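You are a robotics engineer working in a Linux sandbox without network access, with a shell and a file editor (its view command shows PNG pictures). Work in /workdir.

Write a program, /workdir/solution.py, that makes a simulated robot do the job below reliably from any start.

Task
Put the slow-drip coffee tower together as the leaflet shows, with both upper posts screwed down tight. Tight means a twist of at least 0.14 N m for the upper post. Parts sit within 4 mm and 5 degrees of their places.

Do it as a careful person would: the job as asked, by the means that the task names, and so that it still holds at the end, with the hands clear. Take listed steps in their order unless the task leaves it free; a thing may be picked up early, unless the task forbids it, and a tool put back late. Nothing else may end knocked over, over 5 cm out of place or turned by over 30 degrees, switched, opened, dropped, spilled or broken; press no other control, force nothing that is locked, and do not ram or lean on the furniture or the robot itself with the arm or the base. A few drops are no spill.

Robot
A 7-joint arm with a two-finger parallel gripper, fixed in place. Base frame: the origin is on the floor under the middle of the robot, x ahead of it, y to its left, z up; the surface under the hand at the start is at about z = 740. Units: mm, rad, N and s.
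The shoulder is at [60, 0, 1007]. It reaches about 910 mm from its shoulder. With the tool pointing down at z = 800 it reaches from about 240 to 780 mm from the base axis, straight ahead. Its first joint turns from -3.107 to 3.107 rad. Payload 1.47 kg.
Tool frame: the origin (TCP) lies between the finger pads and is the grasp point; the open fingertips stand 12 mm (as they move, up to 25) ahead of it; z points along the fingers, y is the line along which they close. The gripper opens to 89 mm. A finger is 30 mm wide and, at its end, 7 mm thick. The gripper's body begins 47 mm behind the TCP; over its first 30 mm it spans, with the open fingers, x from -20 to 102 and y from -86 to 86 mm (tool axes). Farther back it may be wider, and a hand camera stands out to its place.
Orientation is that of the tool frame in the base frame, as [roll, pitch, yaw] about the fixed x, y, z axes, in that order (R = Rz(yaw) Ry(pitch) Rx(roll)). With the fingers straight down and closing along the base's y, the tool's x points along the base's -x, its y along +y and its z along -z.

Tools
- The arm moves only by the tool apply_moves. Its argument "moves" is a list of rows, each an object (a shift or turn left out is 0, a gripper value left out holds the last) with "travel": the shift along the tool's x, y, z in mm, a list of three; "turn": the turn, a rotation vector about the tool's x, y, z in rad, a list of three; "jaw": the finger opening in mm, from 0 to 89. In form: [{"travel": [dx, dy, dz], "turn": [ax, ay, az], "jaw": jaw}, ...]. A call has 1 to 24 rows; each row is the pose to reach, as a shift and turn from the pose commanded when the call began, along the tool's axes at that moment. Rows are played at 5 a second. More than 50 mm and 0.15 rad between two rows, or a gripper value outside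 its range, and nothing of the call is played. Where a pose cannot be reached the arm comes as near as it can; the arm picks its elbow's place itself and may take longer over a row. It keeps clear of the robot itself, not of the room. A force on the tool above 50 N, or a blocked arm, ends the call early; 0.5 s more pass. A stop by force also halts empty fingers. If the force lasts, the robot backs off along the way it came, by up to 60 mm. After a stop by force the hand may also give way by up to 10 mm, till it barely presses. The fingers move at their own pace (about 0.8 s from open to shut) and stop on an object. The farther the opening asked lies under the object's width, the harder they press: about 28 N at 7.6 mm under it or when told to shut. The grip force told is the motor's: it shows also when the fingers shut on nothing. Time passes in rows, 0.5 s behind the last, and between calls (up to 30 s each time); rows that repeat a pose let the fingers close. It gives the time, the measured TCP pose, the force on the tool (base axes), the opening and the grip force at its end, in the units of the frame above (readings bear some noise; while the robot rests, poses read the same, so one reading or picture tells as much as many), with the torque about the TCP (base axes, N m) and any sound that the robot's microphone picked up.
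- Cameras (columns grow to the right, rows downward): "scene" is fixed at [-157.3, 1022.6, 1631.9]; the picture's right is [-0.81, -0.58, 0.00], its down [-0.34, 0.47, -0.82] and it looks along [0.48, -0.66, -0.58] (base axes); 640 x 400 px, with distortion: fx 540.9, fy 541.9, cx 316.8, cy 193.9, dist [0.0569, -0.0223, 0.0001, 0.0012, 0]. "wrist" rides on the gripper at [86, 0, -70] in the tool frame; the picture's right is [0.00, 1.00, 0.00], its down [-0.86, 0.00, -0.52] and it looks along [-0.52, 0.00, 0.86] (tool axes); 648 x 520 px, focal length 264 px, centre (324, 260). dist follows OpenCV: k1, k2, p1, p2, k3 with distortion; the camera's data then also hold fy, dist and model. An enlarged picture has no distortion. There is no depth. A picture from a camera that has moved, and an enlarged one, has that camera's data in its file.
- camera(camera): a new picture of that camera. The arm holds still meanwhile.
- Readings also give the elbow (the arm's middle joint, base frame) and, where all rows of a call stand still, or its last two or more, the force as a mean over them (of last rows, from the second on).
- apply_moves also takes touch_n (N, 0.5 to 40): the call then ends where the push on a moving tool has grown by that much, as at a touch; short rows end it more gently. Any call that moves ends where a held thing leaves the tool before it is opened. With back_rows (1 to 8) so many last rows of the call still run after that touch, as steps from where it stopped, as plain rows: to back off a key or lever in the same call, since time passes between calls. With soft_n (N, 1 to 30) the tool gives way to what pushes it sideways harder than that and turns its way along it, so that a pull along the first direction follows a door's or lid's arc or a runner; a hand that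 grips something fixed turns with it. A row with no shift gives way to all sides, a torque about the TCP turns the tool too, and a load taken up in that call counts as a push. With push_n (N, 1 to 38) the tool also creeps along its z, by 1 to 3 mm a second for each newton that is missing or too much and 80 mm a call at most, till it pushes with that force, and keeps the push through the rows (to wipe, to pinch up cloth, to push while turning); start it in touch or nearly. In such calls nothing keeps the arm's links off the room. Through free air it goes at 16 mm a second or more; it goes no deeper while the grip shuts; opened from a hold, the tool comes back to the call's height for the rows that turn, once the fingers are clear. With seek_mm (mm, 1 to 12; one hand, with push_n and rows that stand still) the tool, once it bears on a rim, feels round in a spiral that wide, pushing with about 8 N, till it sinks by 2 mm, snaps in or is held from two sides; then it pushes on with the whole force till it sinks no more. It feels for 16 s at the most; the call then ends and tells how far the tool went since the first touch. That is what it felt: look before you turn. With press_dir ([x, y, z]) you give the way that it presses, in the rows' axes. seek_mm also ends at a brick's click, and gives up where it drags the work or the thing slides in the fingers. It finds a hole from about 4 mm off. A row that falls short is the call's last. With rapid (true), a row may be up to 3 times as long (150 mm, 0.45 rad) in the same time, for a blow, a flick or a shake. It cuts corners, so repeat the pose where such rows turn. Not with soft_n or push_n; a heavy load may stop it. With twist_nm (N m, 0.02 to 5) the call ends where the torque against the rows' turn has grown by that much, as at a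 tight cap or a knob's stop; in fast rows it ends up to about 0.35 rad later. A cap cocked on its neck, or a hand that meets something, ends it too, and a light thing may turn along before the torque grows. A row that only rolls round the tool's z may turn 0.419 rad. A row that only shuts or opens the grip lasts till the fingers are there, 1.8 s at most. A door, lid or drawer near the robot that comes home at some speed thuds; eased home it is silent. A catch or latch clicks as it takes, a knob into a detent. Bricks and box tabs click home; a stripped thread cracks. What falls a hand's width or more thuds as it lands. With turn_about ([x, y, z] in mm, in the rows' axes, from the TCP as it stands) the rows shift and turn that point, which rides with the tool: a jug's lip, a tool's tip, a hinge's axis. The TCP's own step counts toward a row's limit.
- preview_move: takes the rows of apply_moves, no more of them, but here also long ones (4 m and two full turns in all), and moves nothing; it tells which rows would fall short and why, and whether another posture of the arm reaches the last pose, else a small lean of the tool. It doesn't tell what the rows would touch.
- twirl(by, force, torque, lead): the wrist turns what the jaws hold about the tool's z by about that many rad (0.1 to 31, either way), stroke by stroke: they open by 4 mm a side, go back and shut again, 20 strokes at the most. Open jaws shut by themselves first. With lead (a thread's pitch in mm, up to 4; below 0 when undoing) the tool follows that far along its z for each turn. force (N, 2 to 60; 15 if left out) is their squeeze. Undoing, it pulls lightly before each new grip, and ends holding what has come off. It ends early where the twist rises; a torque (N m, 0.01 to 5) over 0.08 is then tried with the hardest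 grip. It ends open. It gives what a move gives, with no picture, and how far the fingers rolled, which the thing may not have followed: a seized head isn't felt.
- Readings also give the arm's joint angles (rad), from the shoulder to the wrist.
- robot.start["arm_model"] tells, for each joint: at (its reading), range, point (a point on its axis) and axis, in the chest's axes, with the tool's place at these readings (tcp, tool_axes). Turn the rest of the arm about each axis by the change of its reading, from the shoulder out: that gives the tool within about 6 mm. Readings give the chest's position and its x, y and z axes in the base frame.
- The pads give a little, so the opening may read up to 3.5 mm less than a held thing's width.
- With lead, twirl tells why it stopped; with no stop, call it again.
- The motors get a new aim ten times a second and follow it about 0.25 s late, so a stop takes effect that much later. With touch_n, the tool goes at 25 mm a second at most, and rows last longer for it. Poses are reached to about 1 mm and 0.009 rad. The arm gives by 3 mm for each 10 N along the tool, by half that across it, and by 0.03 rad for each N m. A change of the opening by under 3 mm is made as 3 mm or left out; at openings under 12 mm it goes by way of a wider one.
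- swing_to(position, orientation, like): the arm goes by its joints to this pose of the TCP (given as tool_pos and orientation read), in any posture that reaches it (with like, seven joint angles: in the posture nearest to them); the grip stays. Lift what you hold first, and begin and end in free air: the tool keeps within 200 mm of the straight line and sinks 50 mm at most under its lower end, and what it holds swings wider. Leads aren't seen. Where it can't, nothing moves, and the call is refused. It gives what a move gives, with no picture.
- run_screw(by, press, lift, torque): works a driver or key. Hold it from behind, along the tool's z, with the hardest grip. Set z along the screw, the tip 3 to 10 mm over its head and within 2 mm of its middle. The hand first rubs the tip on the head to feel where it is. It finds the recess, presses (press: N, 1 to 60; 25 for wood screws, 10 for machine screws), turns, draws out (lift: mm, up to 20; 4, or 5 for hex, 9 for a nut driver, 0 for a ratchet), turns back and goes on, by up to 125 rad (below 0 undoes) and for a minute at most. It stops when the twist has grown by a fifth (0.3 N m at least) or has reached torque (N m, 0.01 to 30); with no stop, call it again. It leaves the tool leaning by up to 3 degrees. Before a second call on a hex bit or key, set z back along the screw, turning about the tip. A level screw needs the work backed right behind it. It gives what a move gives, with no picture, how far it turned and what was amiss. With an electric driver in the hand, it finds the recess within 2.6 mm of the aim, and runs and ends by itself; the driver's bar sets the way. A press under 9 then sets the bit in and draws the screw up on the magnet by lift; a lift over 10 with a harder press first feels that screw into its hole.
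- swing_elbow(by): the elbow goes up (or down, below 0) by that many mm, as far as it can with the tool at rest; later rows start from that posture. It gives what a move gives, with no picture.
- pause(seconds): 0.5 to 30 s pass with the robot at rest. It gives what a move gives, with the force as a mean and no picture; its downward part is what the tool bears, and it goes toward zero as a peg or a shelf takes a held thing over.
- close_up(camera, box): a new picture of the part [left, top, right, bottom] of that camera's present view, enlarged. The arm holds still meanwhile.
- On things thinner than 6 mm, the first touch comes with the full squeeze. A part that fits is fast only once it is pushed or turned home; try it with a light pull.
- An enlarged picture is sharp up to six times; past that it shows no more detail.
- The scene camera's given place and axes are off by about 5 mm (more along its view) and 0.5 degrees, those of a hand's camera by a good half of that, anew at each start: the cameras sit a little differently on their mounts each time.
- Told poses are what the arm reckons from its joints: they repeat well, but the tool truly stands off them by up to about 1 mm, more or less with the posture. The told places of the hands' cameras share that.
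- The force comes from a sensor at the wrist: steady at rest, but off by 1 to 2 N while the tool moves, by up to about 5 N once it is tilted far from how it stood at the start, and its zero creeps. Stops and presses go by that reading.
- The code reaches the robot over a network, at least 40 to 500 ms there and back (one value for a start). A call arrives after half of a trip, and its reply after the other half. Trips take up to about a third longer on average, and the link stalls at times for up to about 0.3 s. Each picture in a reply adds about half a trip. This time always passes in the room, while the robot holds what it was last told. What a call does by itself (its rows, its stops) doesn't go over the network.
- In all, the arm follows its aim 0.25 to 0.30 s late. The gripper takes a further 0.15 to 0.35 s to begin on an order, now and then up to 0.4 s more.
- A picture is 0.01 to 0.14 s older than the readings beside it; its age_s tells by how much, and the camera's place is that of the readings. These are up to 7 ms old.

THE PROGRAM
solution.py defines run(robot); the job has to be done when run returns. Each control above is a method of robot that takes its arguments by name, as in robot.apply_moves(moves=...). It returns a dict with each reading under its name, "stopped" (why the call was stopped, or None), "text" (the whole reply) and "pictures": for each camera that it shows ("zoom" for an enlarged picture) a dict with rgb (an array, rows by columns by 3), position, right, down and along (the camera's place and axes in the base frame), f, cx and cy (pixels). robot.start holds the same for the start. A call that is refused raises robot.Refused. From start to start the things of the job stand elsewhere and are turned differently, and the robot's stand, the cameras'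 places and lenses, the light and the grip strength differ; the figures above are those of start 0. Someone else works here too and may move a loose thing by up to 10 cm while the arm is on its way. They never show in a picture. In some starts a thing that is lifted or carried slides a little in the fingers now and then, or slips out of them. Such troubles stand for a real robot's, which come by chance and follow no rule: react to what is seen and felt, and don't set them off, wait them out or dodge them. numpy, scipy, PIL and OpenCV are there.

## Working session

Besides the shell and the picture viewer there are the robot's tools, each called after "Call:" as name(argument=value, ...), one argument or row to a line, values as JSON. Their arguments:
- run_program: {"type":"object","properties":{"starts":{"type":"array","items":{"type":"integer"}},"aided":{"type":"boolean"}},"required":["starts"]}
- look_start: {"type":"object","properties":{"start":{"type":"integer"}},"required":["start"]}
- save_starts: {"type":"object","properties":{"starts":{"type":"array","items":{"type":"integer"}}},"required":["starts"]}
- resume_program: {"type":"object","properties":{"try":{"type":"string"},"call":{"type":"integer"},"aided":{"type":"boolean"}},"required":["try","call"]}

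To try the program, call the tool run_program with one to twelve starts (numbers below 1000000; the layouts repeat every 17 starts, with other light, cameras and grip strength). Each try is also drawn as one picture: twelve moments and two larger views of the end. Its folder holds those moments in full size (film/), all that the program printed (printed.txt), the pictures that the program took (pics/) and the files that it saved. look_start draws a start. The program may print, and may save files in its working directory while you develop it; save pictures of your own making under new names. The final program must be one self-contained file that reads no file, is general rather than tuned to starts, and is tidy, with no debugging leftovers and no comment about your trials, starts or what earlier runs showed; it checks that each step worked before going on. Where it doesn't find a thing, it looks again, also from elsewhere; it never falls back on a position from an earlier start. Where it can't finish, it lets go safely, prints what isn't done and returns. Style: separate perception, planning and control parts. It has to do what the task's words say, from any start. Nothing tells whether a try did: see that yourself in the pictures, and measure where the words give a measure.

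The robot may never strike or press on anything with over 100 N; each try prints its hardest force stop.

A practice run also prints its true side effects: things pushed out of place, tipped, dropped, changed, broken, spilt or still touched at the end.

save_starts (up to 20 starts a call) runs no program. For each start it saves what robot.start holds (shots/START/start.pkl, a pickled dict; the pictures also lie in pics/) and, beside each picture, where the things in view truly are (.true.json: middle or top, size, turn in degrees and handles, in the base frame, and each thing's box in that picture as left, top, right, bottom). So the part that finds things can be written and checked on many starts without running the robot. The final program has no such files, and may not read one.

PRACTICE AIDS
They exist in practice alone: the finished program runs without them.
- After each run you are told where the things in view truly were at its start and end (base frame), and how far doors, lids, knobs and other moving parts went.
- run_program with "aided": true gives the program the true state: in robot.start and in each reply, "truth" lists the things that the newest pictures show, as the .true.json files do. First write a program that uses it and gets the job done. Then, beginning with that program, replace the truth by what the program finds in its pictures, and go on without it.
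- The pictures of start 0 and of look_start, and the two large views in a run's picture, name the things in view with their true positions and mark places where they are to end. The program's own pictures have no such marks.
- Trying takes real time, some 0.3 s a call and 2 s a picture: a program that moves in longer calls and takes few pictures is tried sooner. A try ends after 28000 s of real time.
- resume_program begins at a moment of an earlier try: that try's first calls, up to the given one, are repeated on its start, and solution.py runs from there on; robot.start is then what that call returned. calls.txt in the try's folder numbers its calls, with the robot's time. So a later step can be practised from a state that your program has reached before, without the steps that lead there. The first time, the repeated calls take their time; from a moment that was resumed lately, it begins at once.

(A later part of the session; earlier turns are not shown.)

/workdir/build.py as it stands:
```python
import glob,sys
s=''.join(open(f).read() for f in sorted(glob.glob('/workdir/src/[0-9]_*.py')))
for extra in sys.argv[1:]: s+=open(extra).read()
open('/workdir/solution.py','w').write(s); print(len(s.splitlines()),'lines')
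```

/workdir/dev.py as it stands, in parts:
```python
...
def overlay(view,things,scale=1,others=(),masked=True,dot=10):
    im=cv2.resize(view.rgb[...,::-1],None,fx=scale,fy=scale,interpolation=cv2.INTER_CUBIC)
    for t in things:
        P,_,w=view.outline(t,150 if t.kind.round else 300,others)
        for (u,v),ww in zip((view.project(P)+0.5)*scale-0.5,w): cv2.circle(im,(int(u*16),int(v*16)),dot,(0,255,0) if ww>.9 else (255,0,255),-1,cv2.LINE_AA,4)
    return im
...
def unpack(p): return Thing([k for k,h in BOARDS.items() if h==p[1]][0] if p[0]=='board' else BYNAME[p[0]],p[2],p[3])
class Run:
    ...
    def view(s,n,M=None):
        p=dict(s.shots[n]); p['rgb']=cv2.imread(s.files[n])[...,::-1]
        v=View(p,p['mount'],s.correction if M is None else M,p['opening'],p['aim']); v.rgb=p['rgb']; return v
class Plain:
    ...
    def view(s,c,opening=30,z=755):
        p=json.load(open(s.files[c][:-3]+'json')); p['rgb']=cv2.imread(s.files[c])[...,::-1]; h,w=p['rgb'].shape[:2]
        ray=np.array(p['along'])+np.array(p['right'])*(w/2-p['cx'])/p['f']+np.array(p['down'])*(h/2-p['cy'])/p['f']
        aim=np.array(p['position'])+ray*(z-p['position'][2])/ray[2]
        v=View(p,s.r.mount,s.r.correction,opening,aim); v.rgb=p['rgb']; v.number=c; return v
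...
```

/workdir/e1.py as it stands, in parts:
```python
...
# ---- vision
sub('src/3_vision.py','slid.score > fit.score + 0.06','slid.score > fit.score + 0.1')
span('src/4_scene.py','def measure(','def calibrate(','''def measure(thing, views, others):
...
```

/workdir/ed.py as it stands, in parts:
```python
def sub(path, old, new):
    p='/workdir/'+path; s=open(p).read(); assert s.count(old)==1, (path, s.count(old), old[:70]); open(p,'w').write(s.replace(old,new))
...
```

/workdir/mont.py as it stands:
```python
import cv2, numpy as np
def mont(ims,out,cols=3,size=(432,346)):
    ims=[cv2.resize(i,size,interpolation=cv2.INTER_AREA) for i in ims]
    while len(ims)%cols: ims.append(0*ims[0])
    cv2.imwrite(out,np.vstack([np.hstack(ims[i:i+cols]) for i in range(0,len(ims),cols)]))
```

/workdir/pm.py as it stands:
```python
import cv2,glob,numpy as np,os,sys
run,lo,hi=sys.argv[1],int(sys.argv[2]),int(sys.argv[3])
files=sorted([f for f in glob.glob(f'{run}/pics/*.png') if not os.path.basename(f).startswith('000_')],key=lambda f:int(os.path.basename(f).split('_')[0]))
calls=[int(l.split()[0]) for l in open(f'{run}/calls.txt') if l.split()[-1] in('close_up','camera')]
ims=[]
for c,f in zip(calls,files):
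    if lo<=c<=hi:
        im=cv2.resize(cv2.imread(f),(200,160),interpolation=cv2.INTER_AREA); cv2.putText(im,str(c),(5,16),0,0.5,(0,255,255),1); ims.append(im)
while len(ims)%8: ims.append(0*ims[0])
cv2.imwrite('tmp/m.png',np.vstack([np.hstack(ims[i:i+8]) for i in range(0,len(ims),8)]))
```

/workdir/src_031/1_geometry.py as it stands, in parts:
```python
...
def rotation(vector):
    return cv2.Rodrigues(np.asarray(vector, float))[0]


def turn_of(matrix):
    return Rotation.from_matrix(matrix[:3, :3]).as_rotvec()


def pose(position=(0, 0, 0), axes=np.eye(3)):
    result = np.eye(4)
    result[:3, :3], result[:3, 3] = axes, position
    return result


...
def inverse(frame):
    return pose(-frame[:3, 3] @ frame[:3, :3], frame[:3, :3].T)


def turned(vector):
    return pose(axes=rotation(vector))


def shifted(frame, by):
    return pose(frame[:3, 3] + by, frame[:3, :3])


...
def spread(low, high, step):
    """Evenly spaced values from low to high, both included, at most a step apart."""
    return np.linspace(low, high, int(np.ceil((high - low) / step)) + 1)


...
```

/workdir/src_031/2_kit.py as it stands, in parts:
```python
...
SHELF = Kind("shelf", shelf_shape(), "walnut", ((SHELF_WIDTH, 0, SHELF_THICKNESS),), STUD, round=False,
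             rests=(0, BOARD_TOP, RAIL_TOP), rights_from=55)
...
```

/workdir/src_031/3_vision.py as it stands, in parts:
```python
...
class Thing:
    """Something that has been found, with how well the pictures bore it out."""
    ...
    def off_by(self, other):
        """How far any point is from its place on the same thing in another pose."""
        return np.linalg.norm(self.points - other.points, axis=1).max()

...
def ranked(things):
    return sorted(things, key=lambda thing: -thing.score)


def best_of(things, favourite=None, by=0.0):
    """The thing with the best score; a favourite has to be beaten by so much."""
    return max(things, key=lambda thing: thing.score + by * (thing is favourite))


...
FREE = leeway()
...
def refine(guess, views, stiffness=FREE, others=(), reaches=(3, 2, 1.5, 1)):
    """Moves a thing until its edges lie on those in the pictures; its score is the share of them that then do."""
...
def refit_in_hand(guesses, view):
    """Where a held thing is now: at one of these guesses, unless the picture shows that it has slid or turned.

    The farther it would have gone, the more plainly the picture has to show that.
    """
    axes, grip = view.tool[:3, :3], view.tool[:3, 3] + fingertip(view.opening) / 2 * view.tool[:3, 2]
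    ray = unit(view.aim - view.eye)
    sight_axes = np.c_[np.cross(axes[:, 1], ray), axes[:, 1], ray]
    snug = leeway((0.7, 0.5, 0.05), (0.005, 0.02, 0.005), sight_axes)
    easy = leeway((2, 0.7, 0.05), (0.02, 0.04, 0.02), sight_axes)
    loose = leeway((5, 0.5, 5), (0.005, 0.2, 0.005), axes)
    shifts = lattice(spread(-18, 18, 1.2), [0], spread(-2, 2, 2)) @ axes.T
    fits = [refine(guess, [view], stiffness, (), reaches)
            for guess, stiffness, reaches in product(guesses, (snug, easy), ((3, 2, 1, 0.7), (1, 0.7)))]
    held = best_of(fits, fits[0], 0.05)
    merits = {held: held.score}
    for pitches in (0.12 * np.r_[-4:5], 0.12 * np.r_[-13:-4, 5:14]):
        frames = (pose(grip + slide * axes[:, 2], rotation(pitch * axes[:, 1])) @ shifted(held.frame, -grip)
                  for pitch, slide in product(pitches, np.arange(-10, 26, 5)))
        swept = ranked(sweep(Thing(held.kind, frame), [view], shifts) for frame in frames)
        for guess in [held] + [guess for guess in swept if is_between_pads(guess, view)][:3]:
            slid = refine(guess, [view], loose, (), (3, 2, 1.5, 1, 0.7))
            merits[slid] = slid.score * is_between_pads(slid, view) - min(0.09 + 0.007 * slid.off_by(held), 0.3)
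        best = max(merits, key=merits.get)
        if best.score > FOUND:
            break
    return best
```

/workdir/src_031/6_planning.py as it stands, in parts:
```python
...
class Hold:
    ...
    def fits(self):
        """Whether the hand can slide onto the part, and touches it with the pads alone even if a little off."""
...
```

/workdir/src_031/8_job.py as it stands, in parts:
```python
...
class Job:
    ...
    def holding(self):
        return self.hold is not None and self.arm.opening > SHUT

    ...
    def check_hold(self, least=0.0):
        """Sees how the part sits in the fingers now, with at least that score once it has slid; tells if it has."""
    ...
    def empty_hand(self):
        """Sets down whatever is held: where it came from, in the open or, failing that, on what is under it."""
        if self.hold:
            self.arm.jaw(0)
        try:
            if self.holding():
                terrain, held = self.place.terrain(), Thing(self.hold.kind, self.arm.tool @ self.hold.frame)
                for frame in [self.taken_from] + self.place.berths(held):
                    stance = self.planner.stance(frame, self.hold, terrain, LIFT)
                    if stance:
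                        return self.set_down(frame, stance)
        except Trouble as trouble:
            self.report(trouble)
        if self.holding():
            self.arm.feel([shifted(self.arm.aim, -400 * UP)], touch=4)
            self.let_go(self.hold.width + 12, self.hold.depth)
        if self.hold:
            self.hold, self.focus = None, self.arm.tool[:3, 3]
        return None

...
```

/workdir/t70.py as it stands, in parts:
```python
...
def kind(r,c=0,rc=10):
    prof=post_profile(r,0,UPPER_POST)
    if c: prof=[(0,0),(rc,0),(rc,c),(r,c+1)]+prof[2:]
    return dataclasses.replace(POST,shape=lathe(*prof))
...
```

View /workdir/tmp/m.png

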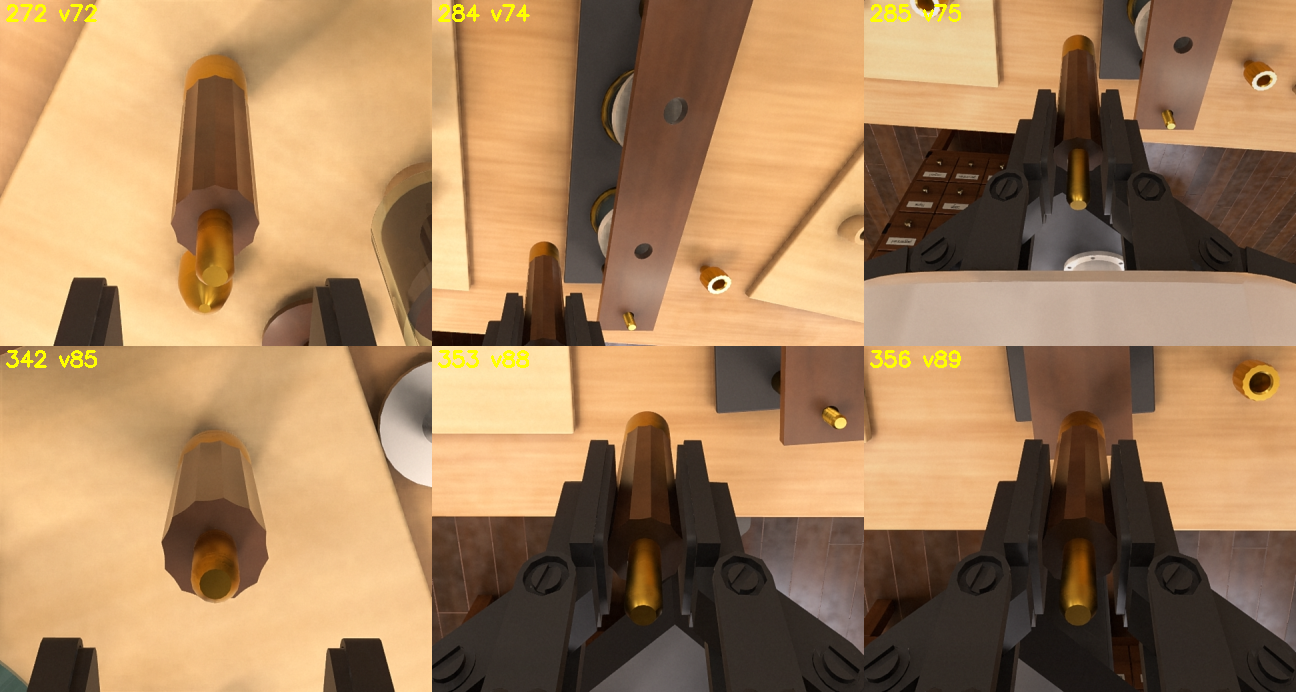

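```bash
cd /workdir; cat > tmp/t.py <<'E'
from dev import *
r=Run('030_start254'); f=[f for f in r.fits if f[0]=='hand' and f[1]==[76]][0]; v=r.view(76); held=unpack(f[3][0]); R=v.tool[:3,:3]
def d(t): return f"d {(t.middle - held.middle) @ R} {np.degrees(turn_of(t.frame @ inverse(held.frame)) @ R).round(1)} score {t.score:.2f}"
a=refit_in_hand([held],v); print(d(a))
best=[]
for p in np.arange(-0.1,0.11,0.025):
  for z in (0,4,8):
    g=Thing(SHELF,shifted(held.turned(rotation(p*R[:,1])).frame,z*R[:,2])); best.append(refine(g,[v],FREE,(),(4,3,2,1,0.7)))
for t in ranked(best)[:3]: print(d(t))
cv2.imwrite('tmp/m.png',np.hstack([overlay(v,[a]),overlay(v,[ranked(best)[0]])]))
E
PYTHONPATH=.:$PYTHONPATH python3 tmp/t.py; grep -B9 "SLID 76" runs/030_start254/log.txt | cut -c1-170
```

```text
d [0.16 0.03 0.26] [-0.1  0.6 -0.9] score 0.44
d [-0.75 -0.87  3.43] [-0.1  3.3 -0. ] score 0.83
d [-0.75 -0.87  3.43] [-0.1  3.3 -0. ] score 0.83
d [-0.76 -0.87  3.43] [-0.1  3.3 -0. ] score 0.83
[493 126 c266]     hand 70 d [-0.28  0.   -0.27] [-0.   0.3  0. ] score 0.85
[498 126 c268]     lower from [ 0.2  -0.11 14.66] to [0.6  0.59 0.56] calls 1 55.6
[501 126 c271]     seated True d [0.35 0.17 0.02] [-0.  0.  0.] score 0.87
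[501 126 c271] STEP shelf 0
[501 127 c271]   take shelf [289.6 643.5 761.7] tilt 0.0 score 0.82 costs 2.3 1.0 0.5 foot [-50.     0.    22.12] ax [ 0.  0. -1.]
[516 128 c280]     measure shelf [72, 73] d [-0.51 -0.44  0.12] [0.  0.  0.2] score 0.77
[522 128 c283]     taken 50.0
[522 128 c283]     carried 0 left 316 z 802 0s
[533 129 c289]     measure base [74, 75] d [-0.01  0.15 -0.07] [ 0.  -0.   0.1] score 0.53
[533 129 c290]     SLID 76 d [0.16 0.03 0.26] [-0.1  0.6 -0.9] score 0.44
```

View /workdir/tmp/m.png

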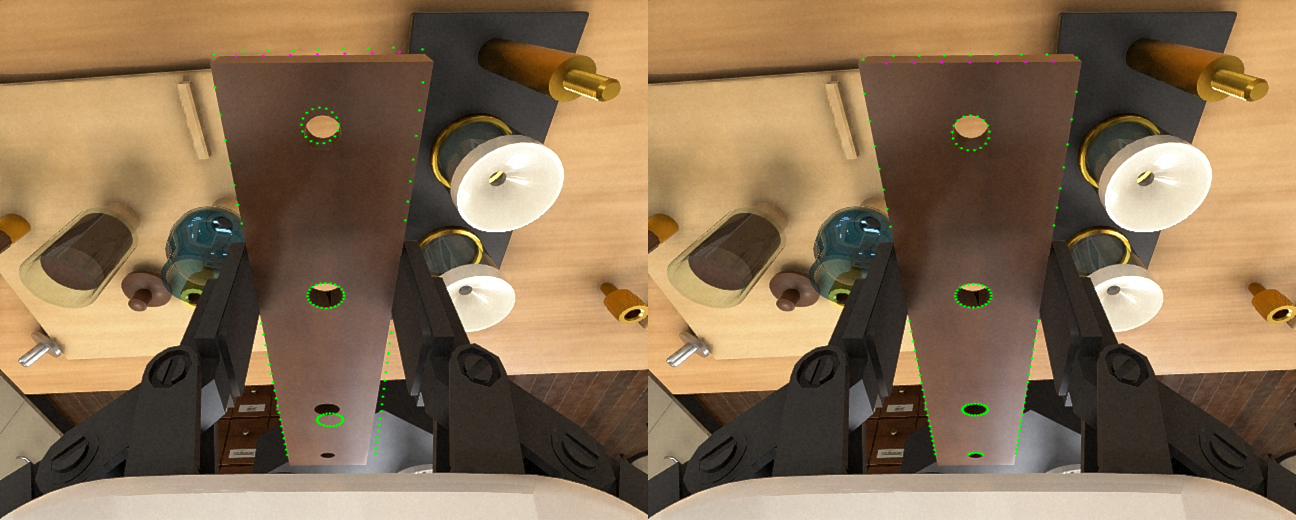

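```bash
cd /workdir; cat > tmp/e.py <<'E'
from ed import *
V,J='src/3_vision.py','src/8_job.py'
sub(V,'''    held = best_of(fits, fits[0], 0.05)
    merits = {held: held.score}
    for pitches in (0.12 * np.r_[-4:5], 0.12 * np.r_[-13:-4, 5:14]):
        frames = (pose(grip + slide * axes[:, 2], rotation(pitch * axes[:, 1])) @ shifted(held.frame, -grip)''',
'''    held = best_of(fits, fits[0], 0.05)
    merits = {held: held.score}
    for pitches in (spread(-0.48, 0.48, 0.12 if held.kind.round else 0.04), 0.12 * np.r_[-13:-4, 5:14]):
        frames = (pose(grip + slide * axes[:, 2], rotation(pitch * axes[:, 1])) @ shifted(fits[0].frame, -grip)''')
sub(J,'''            if self.holding():
                terrain, held =''','''            if self.holding():
                self.check_hold()
                terrain, held =''')
E
PYTHONPATH=.:$PYTHONPATH python3 tmp/e.py; grep -n -A4 "^def spread" src/1_geometry.py; nproc
cat > tmp/t.py <<'E'
from dev import *
from multiprocessing import Pool
def work(d):
    r=Run(d); out=[]; n=0
    for f in r.fits:
        if f[0]!='hand': continue
        held,old=unpack(f[3][0]),unpack(f[2])
        if held.kind.round and old.off_by(held)<2 and old.score>0.6 and f[1][0]%3: continue
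        v=r.view(f[1][0]); R=v.tool[:3,:3]; n+=1
        def dd(t): return f"{((t.middle - held.middle) @ R).round(1)} {np.degrees(turn_of(t.frame @ inverse(held.frame)) @ R).round(1)} {t.score:.2f}"
        a=refit_in_hand([held],v)
        if a.off_by(old)>1: out.append(f"{d} {f[1][0]} {held.kind.name} old {dd(old)} new {dd(a)}")
    return n,out
ds=[os.path.basename(d) for d in sorted(glob.glob('runs/029_*')+glob.glob('runs/030_*'))]
cv2.setNumThreads(1)
with Pool(4) as p: res=p.map(work,ds,1)
print(sum(n for n,_ in res)); print('\n'.join(l for _,o in res for l in o))
E
time PYTHONPATH=.:$PYTHONPATH python3 tmp/t.py
```

```text
96:def spread(low, high, step):
97-    """Evenly spaced values from low to high, both included, at most a step apart."""
98-    return np.linspace(low, high, int(np.ceil((high - low) / step)) + 1)
99-
100-
2
259
029_start248 74 shelf old [-0.4  0.8  2.6] [-0.  -2.3  0.1] 0.68 new [-0.6  0.8  3.1] [-0.  -2.8  0. ] 0.65
029_start251 52 funnel old [0.2 0.3 2.4] [0.  0.3 0. ] 0.83 new [1.3 0.3 1.2] [0.1 1.3 0. ] 0.75
029_start251 73 post old [-1.7  0.2  0.5] [ 0.3  1.1 -0. ] 0.64 new [-0.5  0.3 -0.4] [0.6 0.4 0. ] 0.69
029_start251 147 finial old [14.4 -0.  28.8] [-0.  28.8 -0. ] 0.70 new [-0.8  1.   1.3] [-0.1  0.3 -0.1] 0.75
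029_start251 148 finial old [-40.2  -0.1   4.2] [  0.  -71.8  -0. ] 0.46 new [-22.1   0.1 -15.8] [  0.  -72.6   0. ] 0.51
030_start254 76 shelf old [0.2 0.  0.3] [-0.1  0.6 -0.9] 0.44 new [-0.7 -0.7  3.4] [-0.   3.4 -0.1] 0.81
030_start254 86 shelf old [ 0.1 -0.4  0.1] [-0.  -0.3 -0.8] 0.44 new [-0.2 -1.   2.6] [ 0.   2.2 -0.1] 0.79
real	0m41.172s
user	1m17.783s
sys	0m1.462s
```

```bash
cd /workdir; python3 build.py; awk 'length>120' solution.py | wc -l; python3 -c "import solution"; rm -rf src_032; cp -r src src_032; cp solution.py solution_032.py
```

```text
2399 lines
0
```

Call:
run_program(
  starts=[272,273,274,275,276,277,278,279,280,281,282,283],
)

```text
start 272: the program ran to its end; ended at 1530 s after 720 calls; force stops 0; side effects: none; picture: runs/032_start272/film.png
truly, at the start (base frame, mm): tower base middle [522.0, 74.0, 793.0], turned -152.0 degrees; drip server middle [369.0, 248.0, 772.0], turned 34.0 degrees; server funnel middle [365.0, 435.0, 759.0], turned -154.0 degrees; grounds cylinder middle [537.0, 350.0, 786.0], turned -90.0 degrees; drip spreader middle [518.0, 515.0, 753.0], turned -4.0 degrees; drip valve middle [444.0, 293.0, 767.0], turned 88.0 degrees; water globe middle [537.0, 265.0, 790.0], turned -90.0 degrees; globe lid middle [467.0, 350.0, 764.0], turned -90.0 degrees; post finial middle [416.0, 524.0, 752.0], turned 2.0 degrees; tower shelf middle [610.0, 350.0, 762.0], turned -90.0 degrees; drip server middle [370.0, -129.0, 772.0], turned 178.0 degrees; server funnel middle [396.0, -221.0, 759.0], turned 73.0 degrees; grounds cylinder middle [497.0, -412.0, 774.0], turned -32.0 degrees; drip spreader middle [414.0, -403.0, 753.0], turned -67.0 degrees; drip valve middle [428.0, -83.0, 757.0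], turned -33.0 degrees; water globe middle [499.0, -94.0, 766.0], turned 63.0 degrees
truly, at the end (base frame, mm): tower base middle [522.0, 74.0, 793.0], turned -152.0 degrees; drip server middle [563.0, 95.0, 774.0], turned -13.0 degrees; server funnel middle [562.0, 95.0, 799.0], turned 153.0 degrees; grounds cylinder middle [484.0, 53.0, 851.0], turned -114.0 degrees; drip spreader middle [564.0, 95.0, 886.0], turned -12.0 degrees; drip valve middle [563.0, 95.0, 927.0], turned 64.0 degrees; water globe middle [563.0, 95.0, 966.0], turned -115.0 degrees; globe lid middle [483.0, 54.0, 1007.0], turned -132.0 degrees; post finial middle [618.0, 124.0, 938.0], turned 85.0 degrees; tower shelf middle [523.0, 74.0, 829.0], turned -152.0 degrees; drip server middle [483.0, 53.0, 774.0], turned -151.0 degrees; server funnel middle [483.0, 53.0, 799.0], turned 112.0 degrees; grounds cylinder middle [563.0, 95.0, 851.0], turned -116.0 degrees; drip spreader middle [484.0, 53.0, 886.0], turned -35.0 degrees; drip valve middle [483.0, 53.0, 927.0], turned -66.0 degrees; water globe middle [483.0, 54.0, 966.0], turned -59.0 degrees
Trouble: a cylinder is not where it was.
The tower is complete.

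start 273: the program ran to its end; ended at 1749 s after 742 calls; force stops 0; side effects: none; picture: runs/032_start273/film.png
truly, at the start (base frame, mm): tower base middle [411.0, 455.0, 793.0], turned 42.0 degrees; drip server middle [52.0, 479.0, 762.0], turned -136.0 degrees; server funnel middle [-83.0, 655.0, 749.0], turned 11.0 degrees; grounds cylinder middle [168.0, 663.0, 786.0], turned -45.0 degrees; drip spreader middle [34.0, 590.0, 763.0], turned -3.0 degrees; drip valve middle [144.0, 554.0, 767.0], turned -89.0 degrees; water globe middle [228.0, 602.0, 790.0], turned -45.0 degrees; globe lid middle [-49.0, 576.0, 754.0], turned 124.0 degrees; post finial middle [12.0, 725.0, 749.0], turned -2.0 degrees; tower shelf middle [219.0, 714.0, 762.0], turned -45.0 degrees; drip server middle [433.0, 199.0, 772.0], turned -45.0 degrees; server funnel middle [493.0, 139.0, 759.0], turned -45.0 degrees; grounds cylinder middle [626.0, 39.0, 774.0], turned -77.0 degrees; drip spreader middle [577.0, 93.0, 763.0], turned -128.0 degrees; drip valve middle [402.0, 251.0, 757.0], turned -153.0 degrees; water globe middle [532.0, 298.0, 790.0], turned -45.0 degrees
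truly, at the end (base frame, mm): tower base middle [410.0, 456.0, 793.0], turned 42.0 degrees; drip server middle [444.0, 486.0, 774.0], turned -151.0 degrees; server funnel middle [445.0, 487.0, 799.0], turned -89.0 degrees; grounds cylinder middle [377.0, 426.0, 851.0], turned -76.0 degrees; drip spreader middle [377.0, 427.0, 886.0], turned -43.0 degrees; drip valve middle [444.0, 487.0, 927.0], turned -26.0 degrees; water globe middle [443.0, 487.0, 966.0], turned -73.0 degrees; globe lid middle [444.0, 488.0, 1007.0], turned 94.0 degrees; post finial middle [491.0, 528.0, 938.0], turned -7.0 degrees; tower shelf middle [410.0, 456.0, 922.0], turned -138.0 degrees; drip server middle [377.0, 426.0, 774.0], turned -75.0 degrees; server funnel middle [376.0, 425.0, 799.0], turned -15.0 degrees; grounds cylinder middle [444.0, 486.0, 851.0], turned 5.0 degrees; drip spreader middle [444.0, 486.0, 886.0], turned -93.0 degrees; drip valve middle [377.0, 427.0, 927.0], turned -137.0 degrees; water globe middle [377.0, 427.0, 966.0], turned -17.0 degrees
Trouble: a move was stopped (stopped in row 2: the held thing left the tool; the commanded pose is now the measured one).
The tower is complete.

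start 274: the program ran to its end; ended at 1540 s after 664 calls; force stops 0; side effects: none; picture: runs/032_start274/film.png
truly, at the start (base frame, mm): tower base middle [607.0, 177.0, 793.0], turned -27.0 degrees; drip server middle [490.0, 377.0, 772.0], turned -76.0 degrees; server funnel middle [475.0, 461.0, 759.0], turned -157.0 degrees; grounds cylinder middle [637.0, 450.0, 786.0], turned -90.0 degrees; drip spreader middle [594.0, 634.0, 753.0], turned -81.0 degrees; drip valve middle [567.0, 413.0, 767.0], turned -75.0 degrees; water globe middle [637.0, 365.0, 790.0], turned -90.0 degrees; globe lid middle [443.0, 574.0, 755.0], turned 1.0 degrees; post finial middle [554.0, 490.0, 762.0], turned 22.0 degrees; tower shelf middle [710.0, 450.0, 762.0], turned -90.0 degrees; drip server middle [497.0, -65.0, 772.0], turned -90.0 degrees; server funnel middle [497.0, -150.0, 759.0], turned -90.0 degrees; grounds cylinder middle [637.0, -150.0, 786.0], turned -90.0 degrees; drip spreader middle [497.0, -235.0, 763.0], turned -90.0 degrees; drip valve middle [624.0, -87.0, 767.0], turned -81.0 degrees; water globe middle [623.0, 28.0, 774.0], turned 174.0 degrees
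truly, at the end (base frame, mm): tower base middle [607.0, 177.0, 793.0], turned -27.0 degrees; drip server middle [567.0, 196.0, 774.0], turned -151.0 degrees; server funnel middle [567.0, 196.0, 799.0], turned 175.0 degrees; grounds cylinder middle [649.0, 157.0, 851.0], turned -131.0 degrees; drip spreader middle [569.0, 196.0, 886.0], turned -108.0 degrees; drip valve middle [567.0, 198.0, 927.0], turned -111.0 degrees; water globe middle [568.0, 198.0, 966.0], turned -96.0 degrees; globe lid middle [568.0, 198.0, 1007.0], turned -14.0 degrees; post finial middle [511.0, 226.0, 938.0], turned 2.0 degrees; tower shelf middle [608.0, 177.0, 829.0], turned 153.0 degrees; drip server middle [647.0, 157.0, 774.0], turned -30.0 degrees; server funnel middle [648.0, 155.0, 799.0], turned -58.0 degrees; grounds cylinder middle [568.0, 197.0, 851.0], turned -55.0 degrees; drip spreader middle [648.0, 156.0, 886.0], turned -40.0 degrees; drip valve middle [647.0, 157.0, 927.0], turned -57.0 degrees; water globe middle [647.0, 157.0, 966.0], turned -176.0 degrees
The tower is complete.

start 275: the program ran to its end; ended at 1650 s after 799 calls; force stops 0; side effects: none; picture: runs/032_start275/film.png
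truly, at the start (base frame, mm): tower base middle [520.0, 134.0, 793.0], turned 11.0 degrees; drip server middle [341.0, 309.0, 768.0], turned -98.0 degrees; server funnel middle [457.0, 378.0, 759.0], turned 109.0 degrees; grounds cylinder middle [537.0, 400.0, 786.0], turned -90.0 degrees; drip spreader middle [490.0, 507.0, 763.0], turned -165.0 degrees; drip valve middle [312.0, 382.0, 757.0], turned 88.0 degrees; water globe middle [537.0, 315.0, 790.0], turned -90.0 degrees; globe lid middle [335.0, 540.0, 754.0], turned -136.0 degrees; post finial middle [503.0, 574.0, 752.0], turned 102.0 degrees; tower shelf middle [610.0, 400.0, 762.0], turned -90.0 degrees; drip server middle [374.0, -60.0, 770.0], turned 154.0 degrees; server funnel middle [414.0, -373.0, 749.0], turned 156.0 degrees; grounds cylinder middle [403.0, -204.0, 784.0], turned 38.0 degrees; drip spreader middle [450.0, -285.0, 763.0], turned 41.0 degrees; drip valve middle [558.0, -12.0, 757.0], turned -70.0 degrees; water globe middle [537.0, -115.0, 790.0], turned -90.0 degrees
truly, at the end (base frame, mm): tower base middle [520.0, 134.0, 793.0], turned 11.0 degrees; drip server middle [564.0, 141.0, 774.0], turned -102.0 degrees; server funnel middle [476.0, 125.0, 799.0], turned 149.0 degrees; grounds cylinder middle [477.0, 126.0, 851.0], turned -116.0 degrees; drip spreader middle [478.0, 126.0, 886.0], turned 163.0 degrees; drip valve middle [564.0, 143.0, 927.0], turned 72.0 degrees; water globe middle [476.0, 126.0, 966.0], turned -108.0 degrees; globe lid middle [565.0, 143.0, 1007.0], turned -83.0 degrees; post finial middle [413.0, 113.0, 938.0], turned -139.0 degrees; tower shelf middle [521.0, 134.0, 829.0], turned -170.0 degrees; drip server middle [477.0, 125.0, 774.0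], turned -107.0 degrees; server funnel middle [564.0, 141.0, 799.0], turned 88.0 degrees; grounds cylinder middle [566.0, 141.0, 851.0], turned 36.0 degrees; drip spreader middle [567.0, 141.0, 886.0], turned 84.0 degrees; drip valve middle [476.0, 126.0, 927.0], turned -71.0 degrees; water globe middle [564.0, 142.0, 966.0], turned -59.0 degrees
Trouble: a spreader is not where it was.
Trouble: a finial has slipped or met something.
Trouble: a move was stopped (stopped in row 5: the held thing left the tool; the commanded pose is now the measured one).
The tower is complete.

start 276: the program ran to its end; ended at 1558 s after 706 calls; force stops 0; side effects: none; picture: runs/032_start276/film.png
truly, at the start (base frame, mm): tower base middle [487.0, 326.0, 793.0], turned -132.0 degrees; drip server middle [136.0, 384.0, 762.0], turned -177.0 degrees; server funnel middle [64.0, 463.0, 749.0], turned 163.0 degrees; grounds cylinder middle [244.0, 585.0, 786.0], turned -47.0 degrees; drip spreader middle [59.0, 651.0, 753.0], turned -135.0 degrees; drip valve middle [6.0, 506.0, 757.0], turned 62.0 degrees; water globe middle [302.0, 524.0, 790.0], turned -47.0 degrees; globe lid middle [197.0, 516.0, 764.0], turned 135.0 degrees; post finial middle [96.0, 550.0, 762.0], turned 25.0 degrees; tower shelf middle [297.0, 635.0, 762.0], turned -47.0 degrees; drip server middle [470.0, 149.0, 772.0], turned 165.0 degrees; server funnel middle [595.0, 37.0, 759.0], turned -139.0 degrees; grounds cylinder middle [662.0, 168.0, 786.0], turned -45.0 degrees; drip spreader middle [762.0, 68.0, 759.0], turned 152.0 degrees; drip valve middle [587.0, 161.0, 767.0], turned 57.0 degrees; water globe middle [602.0, 228.0, 790.0], turned -45.0 degrees
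truly, at the end (base frame, mm): tower base middle [487.0, 327.0, 793.0], turned -133.0 degrees; drip server middle [518.0, 360.0, 774.0], turned 149.0 degrees; server funnel middle [517.0, 361.0, 799.0], turned 138.0 degrees; grounds cylinder middle [519.0, 360.0, 851.0], turned -120.0 degrees; drip spreader middle [519.0, 361.0, 886.0], turned -149.0 degrees; drip valve middle [518.0, 361.0, 927.0], turned 20.0 degrees; water globe middle [519.0, 361.0, 966.0], turned -67.0 degrees; globe lid middle [519.0, 361.0, 1007.0], turned 101.0 degrees; post finial middle [560.0, 407.0, 938.0], turned -25.0 degrees; tower shelf middle [488.0, 327.0, 922.0], turned -132.0 degrees; drip server middle [458.0, 294.0, 774.0], turned -180.0 degrees; server funnel middle [458.0, 294.0, 799.0], turned -104.0 degrees; grounds cylinder middle [458.0, 294.0, 851.0], turned -15.0 degrees; drip spreader middle [459.0, 293.0, 886.0], turned -178.0 degrees; drip valve middle [458.0, 294.0, 927.0], turned 64.0 degrees; water globe middle [459.0, 295.0, 966.0], turned -32.0 degrees
The tower is complete.

start 277: the program ran to its end; ended at 1740 s after 778 calls; force stops 0; side effects: none; picture: runs/032_start277/film.png
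truly, at the start (base frame, mm): tower base middle [377.0, 433.0, 793.0], turned 38.0 degrees; drip server middle [13.0, 501.0, 762.0], turned -142.0 degrees; server funnel middle [92.0, 449.0, 749.0], turned 77.0 degrees; grounds cylinder middle [170.0, 671.0, 786.0], turned -42.0 degrees; drip spreader middle [0.0, 690.0, 760.0], turned 159.0 degrees; drip valve middle [147.0, 609.0, 767.0], turned -4.0 degrees; water globe middle [233.0, 614.0, 790.0], turned -42.0 degrees; globe lid middle [-42.0, 578.0, 754.0], turned -153.0 degrees; post finial middle [104.0, 664.0, 762.0], turned 140.0 degrees; tower shelf middle [219.0, 725.0, 762.0], turned -42.0 degrees; drip server middle [433.0, 199.0, 772.0], turned -45.0 degrees; server funnel middle [493.0, 139.0, 759.0], turned -45.0 degrees; grounds cylinder middle [752.0, 170.0, 774.0], turned 136.0 degrees; drip spreader middle [573.0, 54.0, 763.0], turned -30.0 degrees; drip valve middle [426.0, 279.0, 757.0], turned 5.0 degrees; water globe middle [457.0, 338.0, 766.0], turned 49.0 degrees
truly, at the end (base frame, mm): tower base middle [377.0, 432.0, 793.0], turned 38.0 degrees; drip server middle [414.0, 460.0, 774.0], turned -146.0 degrees; server funnel middle [341.0, 405.0, 799.0], turned 57.0 degrees; grounds cylinder middle [342.0, 405.0, 851.0], turned -81.0 degrees; drip spreader middle [413.0, 462.0, 886.0], turned 71.0 degrees; drip valve middle [414.0, 461.0, 927.0], turned -42.0 degrees; water globe middle [414.0, 462.0, 966.0], turned -64.0 degrees; globe lid middle [414.0, 462.0, 1007.0], turned -166.0 degrees; post finial middle [293.0, 366.0, 938.0], turned 103.0 degrees; tower shelf middle [378.0, 433.0, 922.0], turned -142.0 degrees; drip server middle [342.0, 404.0, 774.0], turned 17.0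 degrees; server funnel middle [414.0, 460.0, 799.0], turned -6.0 degrees; grounds cylinder middle [413.0, 461.0, 851.0], turned -144.0 degrees; drip spreader middle [342.0, 405.0, 886.0], turned 16.0 degrees; drip valve middle [343.0, 404.0, 927.0], turned 30.0 degrees; water globe middle [343.0, 404.0, 966.0], turned -40.0 degrees
Trouble: a move was stopped (stopped in row 6: the held thing left the tool; the commanded pose is now the measured one).
The tower is complete.

start 278: the program ran to its end; ended at 1509 s after 701 calls; force stops 0; side effects: none; picture: runs/032_start278/film.png
truly, at the start (base frame, mm): tower base middle [455.0, 458.0, 793.0], turned 43.0 degrees; drip server middle [199.0, 504.0, 772.0], turned -45.0 degrees; server funnel middle [139.0, 564.0, 759.0], turned -45.0 degrees; grounds cylinder middle [238.0, 663.0, 786.0], turned -45.0 degrees; drip spreader middle [119.0, 647.0, 763.0], turned -146.0 degrees; drip valve middle [130.0, 465.0, 757.0], turned -96.0 degrees; water globe middle [396.0, 520.0, 766.0], turned -171.0 degrees; globe lid middle [189.0, 613.0, 764.0], turned -45.0 degrees; post finial middle [24.0, 664.0, 752.0], turned -65.0 degrees; tower shelf middle [290.0, 714.0, 762.0], turned -45.0 degrees; drip server middle [503.0, 200.0, 772.0], turned -45.0 degrees; server funnel middle [643.0, 92.0, 759.0], turned 16.0 degrees; grounds cylinder middle [662.0, 239.0, 786.0], turned -45.0 degrees; drip spreader middle [735.0, 65.0, 753.0], turned 33.0 degrees; drip valve middle [469.0, 265.0, 757.0], turned -22.0 degrees; water globe middle [602.0, 299.0, 790.0], turned -45.0 degrees
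truly, at the end (base frame, mm): tower base middle [452.0, 455.0, 793.0], turned 42.0 degrees; drip server middle [418.0, 425.0, 774.0], turned -90.0 degrees; server funnel middle [418.0, 425.0, 799.0], turned -72.0 degrees; grounds cylinder middle [418.0, 425.0, 851.0], turned -77.0 degrees; drip spreader middle [418.0, 425.0, 886.0], turned 167.0 degrees; drip valve middle [484.0, 486.0, 927.0], turned -95.0 degrees; water globe middle [417.0, 426.0, 966.0], turned 52.0 degrees; globe lid middle [418.0, 427.0, 1007.0], turned -63.0 degrees; post finial middle [372.0, 382.0, 938.0], turned 27.0 degrees; tower shelf middle [451.0, 455.0, 829.0], turned -138.0 degrees; drip server middle [486.0, 486.0, 774.0], turned 34.0 degrees; server funnel middle [487.0, 487.0, 799.0], turned 49.0 degrees; grounds cylinder middle [485.0, 486.0, 851.0], turned 29.0 degrees; drip spreader middle [486.0, 487.0, 886.0], turned -60.0 degrees; drip valve middle [418.0, 426.0, 927.0], turned 118.0 degrees; water globe middle [484.0, 487.0, 966.0], turned -23.0 degrees
Trouble: a valve is not where it was.
The tower is complete.

start 279: the program ran to its end; ended at 1776 s after 821 calls; force stops 0; side effects: none; picture: runs/032_start279/film.png
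truly, at the start (base frame, mm): tower base middle [452.0, 143.0, 793.0], turned -28.0 degrees; drip server middle [291.0, 319.0, 768.0], turned -133.0 degrees; server funnel middle [400.0, 393.0, 759.0], turned 55.0 degrees; grounds cylinder middle [487.0, 400.0, 786.0], turned -90.0 degrees; drip spreader middle [412.0, 539.0, 760.0], turned 161.0 degrees; drip valve middle [417.0, 315.0, 769.0], turned -90.0 degrees; water globe middle [487.0, 315.0, 790.0], turned -90.0 degrees; globe lid middle [278.0, 453.0, 754.0], turned -112.0 degrees; post finial middle [357.0, 573.0, 752.0], turned -79.0 degrees; tower shelf middle [560.0, 400.0, 762.0], turned -90.0 degrees; drip server middle [316.0, -58.0, 769.0], turned -37.0 degrees; server funnel middle [347.0, -200.0, 759.0], turned -90.0 degrees; grounds cylinder middle [421.0, -170.0, 771.0], turned 76.0 degrees; drip spreader middle [351.0, -329.0, 763.0], turned 91.0 degrees; drip valve middle [391.0, -123.0, 762.0], turned 60.0 degrees; water globe middle [400.0, -78.0, 784.0], turned 100.0 degrees
truly, at the end (base frame, mm): tower base middle [452.0, 142.0, 793.0], turned -28.0 degrees; drip server middle [414.0, 164.0, 774.0], turned -119.0 degrees; server funnel middle [492.0, 121.0, 799.0], turned 26.0 degrees; grounds cylinder middle [494.0, 122.0, 851.0], turned -137.0 degrees; drip spreader middle [494.0, 121.0, 886.0], turned 72.0 degrees; drip valve middle [493.0, 121.0, 927.0], turned -124.0 degrees; water globe middle [493.0, 122.0, 966.0], turned -108.0 degrees; globe lid middle [492.0, 122.0, 1007.0], turned -98.0 degrees; post finial middle [357.0, 194.0, 938.0], turned 19.0 degrees; tower shelf middle [453.0, 143.0, 829.0], turned 152.0 degrees; drip server middle [493.0, 121.0, 774.0],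 turned 110.0 degrees; server funnel middle [413.0, 164.0, 799.0], turned -45.0 degrees; grounds cylinder middle [414.0, 163.0, 851.0], turned 3.0 degrees; drip spreader middle [414.0, 164.0, 886.0], turned 157.0 degrees; drip valve middle [413.0, 164.0, 927.0], turned -39.0 degrees; water globe middle [414.0, 164.0, 966.0], turned 132.0 degrees
The tower is complete.

start 280: the program ran to its end; ended at 1793 s after 762 calls; force stops 0; side effects: none; picture: runs/032_start280/film.png
truly, at the start (base frame, mm): tower base middle [460.0, 407.0, 793.0], turned -105.0 degrees; drip server middle [180.0, 496.0, 772.0], turned 138.0 degrees; server funnel middle [27.0, 521.0, 750.0], turned 3.0 degrees; grounds cylinder middle [203.0, 627.0, 786.0], turned -45.0 degrees; drip spreader middle [39.0, 614.0, 763.0], turned 45.0 degrees; drip valve middle [94.0, 450.0, 757.0], turned 65.0 degrees; water globe middle [263.0, 567.0, 790.0], turned -45.0 degrees; globe lid middle [153.0, 578.0, 764.0], turned -45.0 degrees; post finial middle [46.0, 706.0, 752.0], turned 83.0 degrees; tower shelf middle [255.0, 679.0, 762.0], turned -45.0 degrees; drip server middle [468.0, 164.0, 772.0], turned -45.0 degrees; server funnel middle [528.0, 104.0, 759.0], turned -45.0 degrees; grounds cylinder middle [719.0, 53.0, 774.0], turned 94.0 degrees; drip spreader middle [607.0, 52.0, 763.0], turned 111.0 degrees; drip valve middle [518.0, 214.0, 769.0], turned -45.0 degrees; water globe middle [567.0, 263.0, 790.0], turned -45.0 degrees
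truly, at the end (base frame, mm): tower base middle [460.0, 405.0, 793.0], turned -105.0 degrees; drip server middle [472.0, 449.0, 774.0], turned 148.0 degrees; server funnel middle [473.0, 449.0, 799.0], turned -1.0 degrees; grounds cylinder middle [449.0, 361.0, 851.0], turned -72.0 degrees; drip spreader middle [473.0, 448.0, 886.0], turned 5.0 degrees; drip valve middle [472.0, 448.0, 927.0], turned 25.0 degrees; water globe middle [473.0, 447.0, 966.0], turned -69.0 degrees; globe lid middle [472.0, 448.0, 1007.0], turned -69.0 degrees; post finial middle [487.0, 509.0, 938.0], turned 66.0 degrees; tower shelf middle [460.0, 404.0, 922.0], turned -105.0 degrees; drip server middle [449.0, 362.0, 774.0], turned -5.0 degrees; server funnel middle [449.0, 361.0, 799.0], turned -19.0 degrees; grounds cylinder middle [472.0, 448.0, 851.0], turned 129.0 degrees; drip spreader middle [449.0, 361.0, 886.0], turned 146.0 degrees; drip valve middle [450.0, 361.0, 927.0], turned -27.0 degrees; water globe middle [449.0, 362.0, 966.0], turned -26.0 degrees
Trouble: a move was stopped (stopped in row 4: the held thing left the tool; the commanded pose is now the measured one).
Trouble: a move was stopped (stopped in row 2: the held thing left the tool; the commanded pose is now the measured one).
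The tower is complete.

start 281: the program ran to its end; ended at 1636 s after 693 calls; force stops 0; side effects: none; picture: runs/032_start281/film.png
truly, at the start (base frame, mm): tower base middle [304.0, 388.0, 793.0], turned -127.0 degrees; drip server middle [93.0, 468.0, 772.0], turned -45.0 degrees; server funnel middle [-71.0, 519.0, 749.0], turned 124.0 degrees; grounds cylinder middle [132.0, 627.0, 786.0], turned -45.0 degrees; drip spreader middle [51.0, 774.0, 753.0], turned 144.0 degrees; drip valve middle [41.0, 419.0, 757.0], turned 144.0 degrees; water globe middle [192.0, 567.0, 790.0], turned -45.0 degrees; globe lid middle [-91.0, 608.0, 759.0], turned -95.0 degrees; post finial middle [-9.0, 620.0, 762.0], turned -46.0 degrees; tower shelf middle [184.0, 679.0, 762.0], turned -45.0 degrees; drip server middle [347.0, 142.0, 769.0], turned 86.0 degrees; server funnel middle [457.0, 104.0, 759.0], turned -45.0 degrees; grounds cylinder middle [634.0, 35.0, 774.0], turned 140.0 degrees; drip spreader middle [518.0, 44.0, 763.0], turned -45.0 degrees; drip valve middle [445.0, 187.0, 767.0], turned -36.0 degrees; water globe middle [446.0, 311.0, 767.0], turned 52.0 degrees
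truly, at the end (base frame, mm): tower base middle [304.0, 388.0, 793.0], turned -127.0 degrees; drip server middle [278.0, 353.0, 774.0], turned -75.0 degrees; server funnel middle [331.0, 424.0, 799.0], turned 106.0 degrees; grounds cylinder middle [278.0, 353.0, 851.0], turned -81.0 degrees; drip spreader middle [332.0, 425.0, 886.0], turned 122.0 degrees; drip valve middle [331.0, 426.0, 927.0], turned 153.0 degrees; water globe middle [331.0, 426.0, 966.0], turned -61.0 degrees; globe lid middle [331.0, 427.0, 1007.0], turned -171.0 degrees; post finial middle [369.0, 475.0, 938.0], turned -82.0 degrees; tower shelf middle [305.0, 389.0, 829.0], turned -127.0 degrees; drip server middle [332.0, 425.0, 774.0], turned -101.0 degrees; server funnel middle [278.0, 353.0, 799.0], turned -3.0 degrees; grounds cylinder middle [332.0, 425.0, 851.0], turned -152.0 degrees; drip spreader middle [278.0, 354.0, 886.0], turned 8.0 degrees; drip valve middle [277.0, 353.0, 927.0], turned -12.0 degrees; water globe middle [277.0, 353.0, 966.0], turned -11.0 degrees
The tower is complete.

start 282: the program ran to its end; ended at 1978 s after 869 calls; force stops 0; side effects: none; picture: runs/032_start282/film.png
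truly, at the start (base frame, mm): tower base middle [456.0, 415.0, 793.0], turned -131.0 degrees; drip server middle [200.0, 436.0, 770.0], turned 140.0 degrees; server funnel middle [109.0, 491.0, 749.0], turned 41.0 degrees; grounds cylinder middle [273.0, 627.0, 786.0], turned -45.0 degrees; drip spreader middle [57.0, 622.0, 753.0], turned 70.0 degrees; drip valve middle [284.0, 518.0, 769.0], turned -45.0 degrees; water globe middle [334.0, 567.0, 790.0], turned -45.0 degrees; globe lid middle [224.0, 578.0, 764.0], turned -45.0 degrees; post finial middle [191.0, 618.0, 762.0], turned 97.0 degrees; tower shelf middle [325.0, 679.0, 762.0], turned -45.0 degrees; drip server middle [521.0, 159.0, 772.0], turned -127.0 degrees; server funnel middle [599.0, 106.0, 759.0], turned -54.0 degrees; grounds cylinder middle [835.0, 44.0, 762.0], turned -142.0 degrees; drip spreader middle [790.0, 62.0, 753.0], turned 110.0 degrees; drip valve middle [469.0, 255.0, 757.0], turned -74.0 degrees; water globe middle [661.0, 175.0, 777.0], turned -152.0 degrees
truly, at the end (base frame, mm): tower base middle [456.0, 415.0, 793.0], turned -131.0 degrees; drip server middle [427.0, 381.0, 774.0], turned 145.0 degrees; server funnel middle [486.0, 451.0, 799.0], turned 24.0 degrees; grounds cylinder middle [428.0, 382.0, 851.0], turned -90.0 degrees; drip spreader middle [429.0, 382.0, 886.0], turned 39.0 degrees; drip valve middle [486.0, 450.0, 927.0], turned -69.0 degrees; water globe middle [429.0, 382.0, 966.0], turned -61.0 degrees; globe lid middle [429.0, 382.0, 1007.0], turned -75.0 degrees; post finial middle [386.0, 334.0, 938.0], turned 67.0 degrees; tower shelf middle [457.0, 416.0, 829.0], turned -130.0 degrees; drip server middle [486.0, 451.0, 774.0], turned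 -126.0 degrees; server funnel middle [428.0, 381.0, 799.0], turned -26.0 degrees; grounds cylinder middle [486.0, 451.0, 851.0], turned -157.0 degrees; drip spreader middle [487.0, 452.0, 886.0], turned 141.0 degrees; drip valve middle [428.0, 382.0, 927.0], turned -113.0 degrees; water globe middle [486.0, 450.0, 966.0], turned -58.0 degrees
Trouble: a server has slipped or met something.
Trouble: a cylinder has slid too far in the fingers.
The tower is complete.

start 283: the program ran to its end; ended at 1953 s after 840 calls; force stops 0; side effects: none; picture: runs/032_start283/film.png
truly, at the start (base frame, mm): tower base middle [470.0, 111.0, 793.0], turned -94.0 degrees; drip server middle [347.0, 315.0, 772.0], turned -90.0 degrees; server funnel middle [280.0, 438.0, 749.0], turned -72.0 degrees; grounds cylinder middle [487.0, 400.0, 786.0], turned -90.0 degrees; drip spreader middle [442.0, 548.0, 753.0], turned 100.0 degrees; drip valve middle [364.0, 372.0, 767.0], turned 92.0 degrees; water globe middle [487.0, 315.0, 790.0], turned -90.0 degrees; globe lid middle [417.0, 400.0, 764.0], turned -90.0 degrees; post finial middle [372.0, 505.0, 762.0], turned -107.0 degrees; tower shelf middle [560.0, 400.0, 762.0], turned -90.0 degrees; drip server middle [347.0, -115.0, 772.0], turned -90.0 degrees; server funnel middle [458.0, -371.0, 749.0], turned 161.0 degrees; grounds cylinder middle [516.0, -139.0, 774.0], turned 3.0 degrees; drip spreader middle [389.0, -271.0, 763.0], turned 68.0 degrees; drip valve middle [497.0, -91.0, 767.0], turned -24.0 degrees; water globe middle [358.0, -18.0, 774.0], turned -61.0 degrees
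truly, at the end (base frame, mm): tower base middle [469.0, 112.0, 793.0], turned -94.0 degrees; drip server middle [472.0, 157.0, 774.0], turned -89.0 degrees; server funnel middle [471.0, 157.0, 806.0], turned -168.0 degrees; grounds cylinder middle [466.0, 67.0, 851.0], turned -58.0 degrees; drip spreader middle [471.0, 157.0, 886.0], turned 75.0 degrees; drip valve middle [472.0, 156.0, 927.0], turned 87.0 degrees; water globe middle [472.0, 156.0, 966.0], turned -152.0 degrees; globe lid middle [473.0, 157.0, 1007.0], turned -91.0 degrees; post finial middle [477.0, 220.0, 938.0], turned -132.0 degrees; tower shelf middle [469.0, 111.0, 829.0], turned -94.0 degrees; drip server middle [468.0, 67.0, 774.0], turned 0.0 degrees; server funnel middle [468.0, 67.0, 799.0], turned 72.0 degrees; grounds cylinder middle [471.0, 157.0, 851.0], turned -68.0 degrees; drip spreader middle [467.0, 67.0, 886.0], turned 115.0 degrees; drip valve middle [468.0, 67.0, 927.0], turned -5.0 degrees; water globe middle [468.0, 67.0, 966.0], turned -28.0 degrees
Trouble: a move was stopped (stopped in row 4: the held thing left the tool; the commanded pose is now the measured one).
Trouble: a funnel has slid too far in the fingers.
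Trouble: a shelf could not be lifted.
The tower is complete.
```

```bash
cd /workdir; python3 pm.py runs/032_start283 150 400
```

```text
(no output)
```

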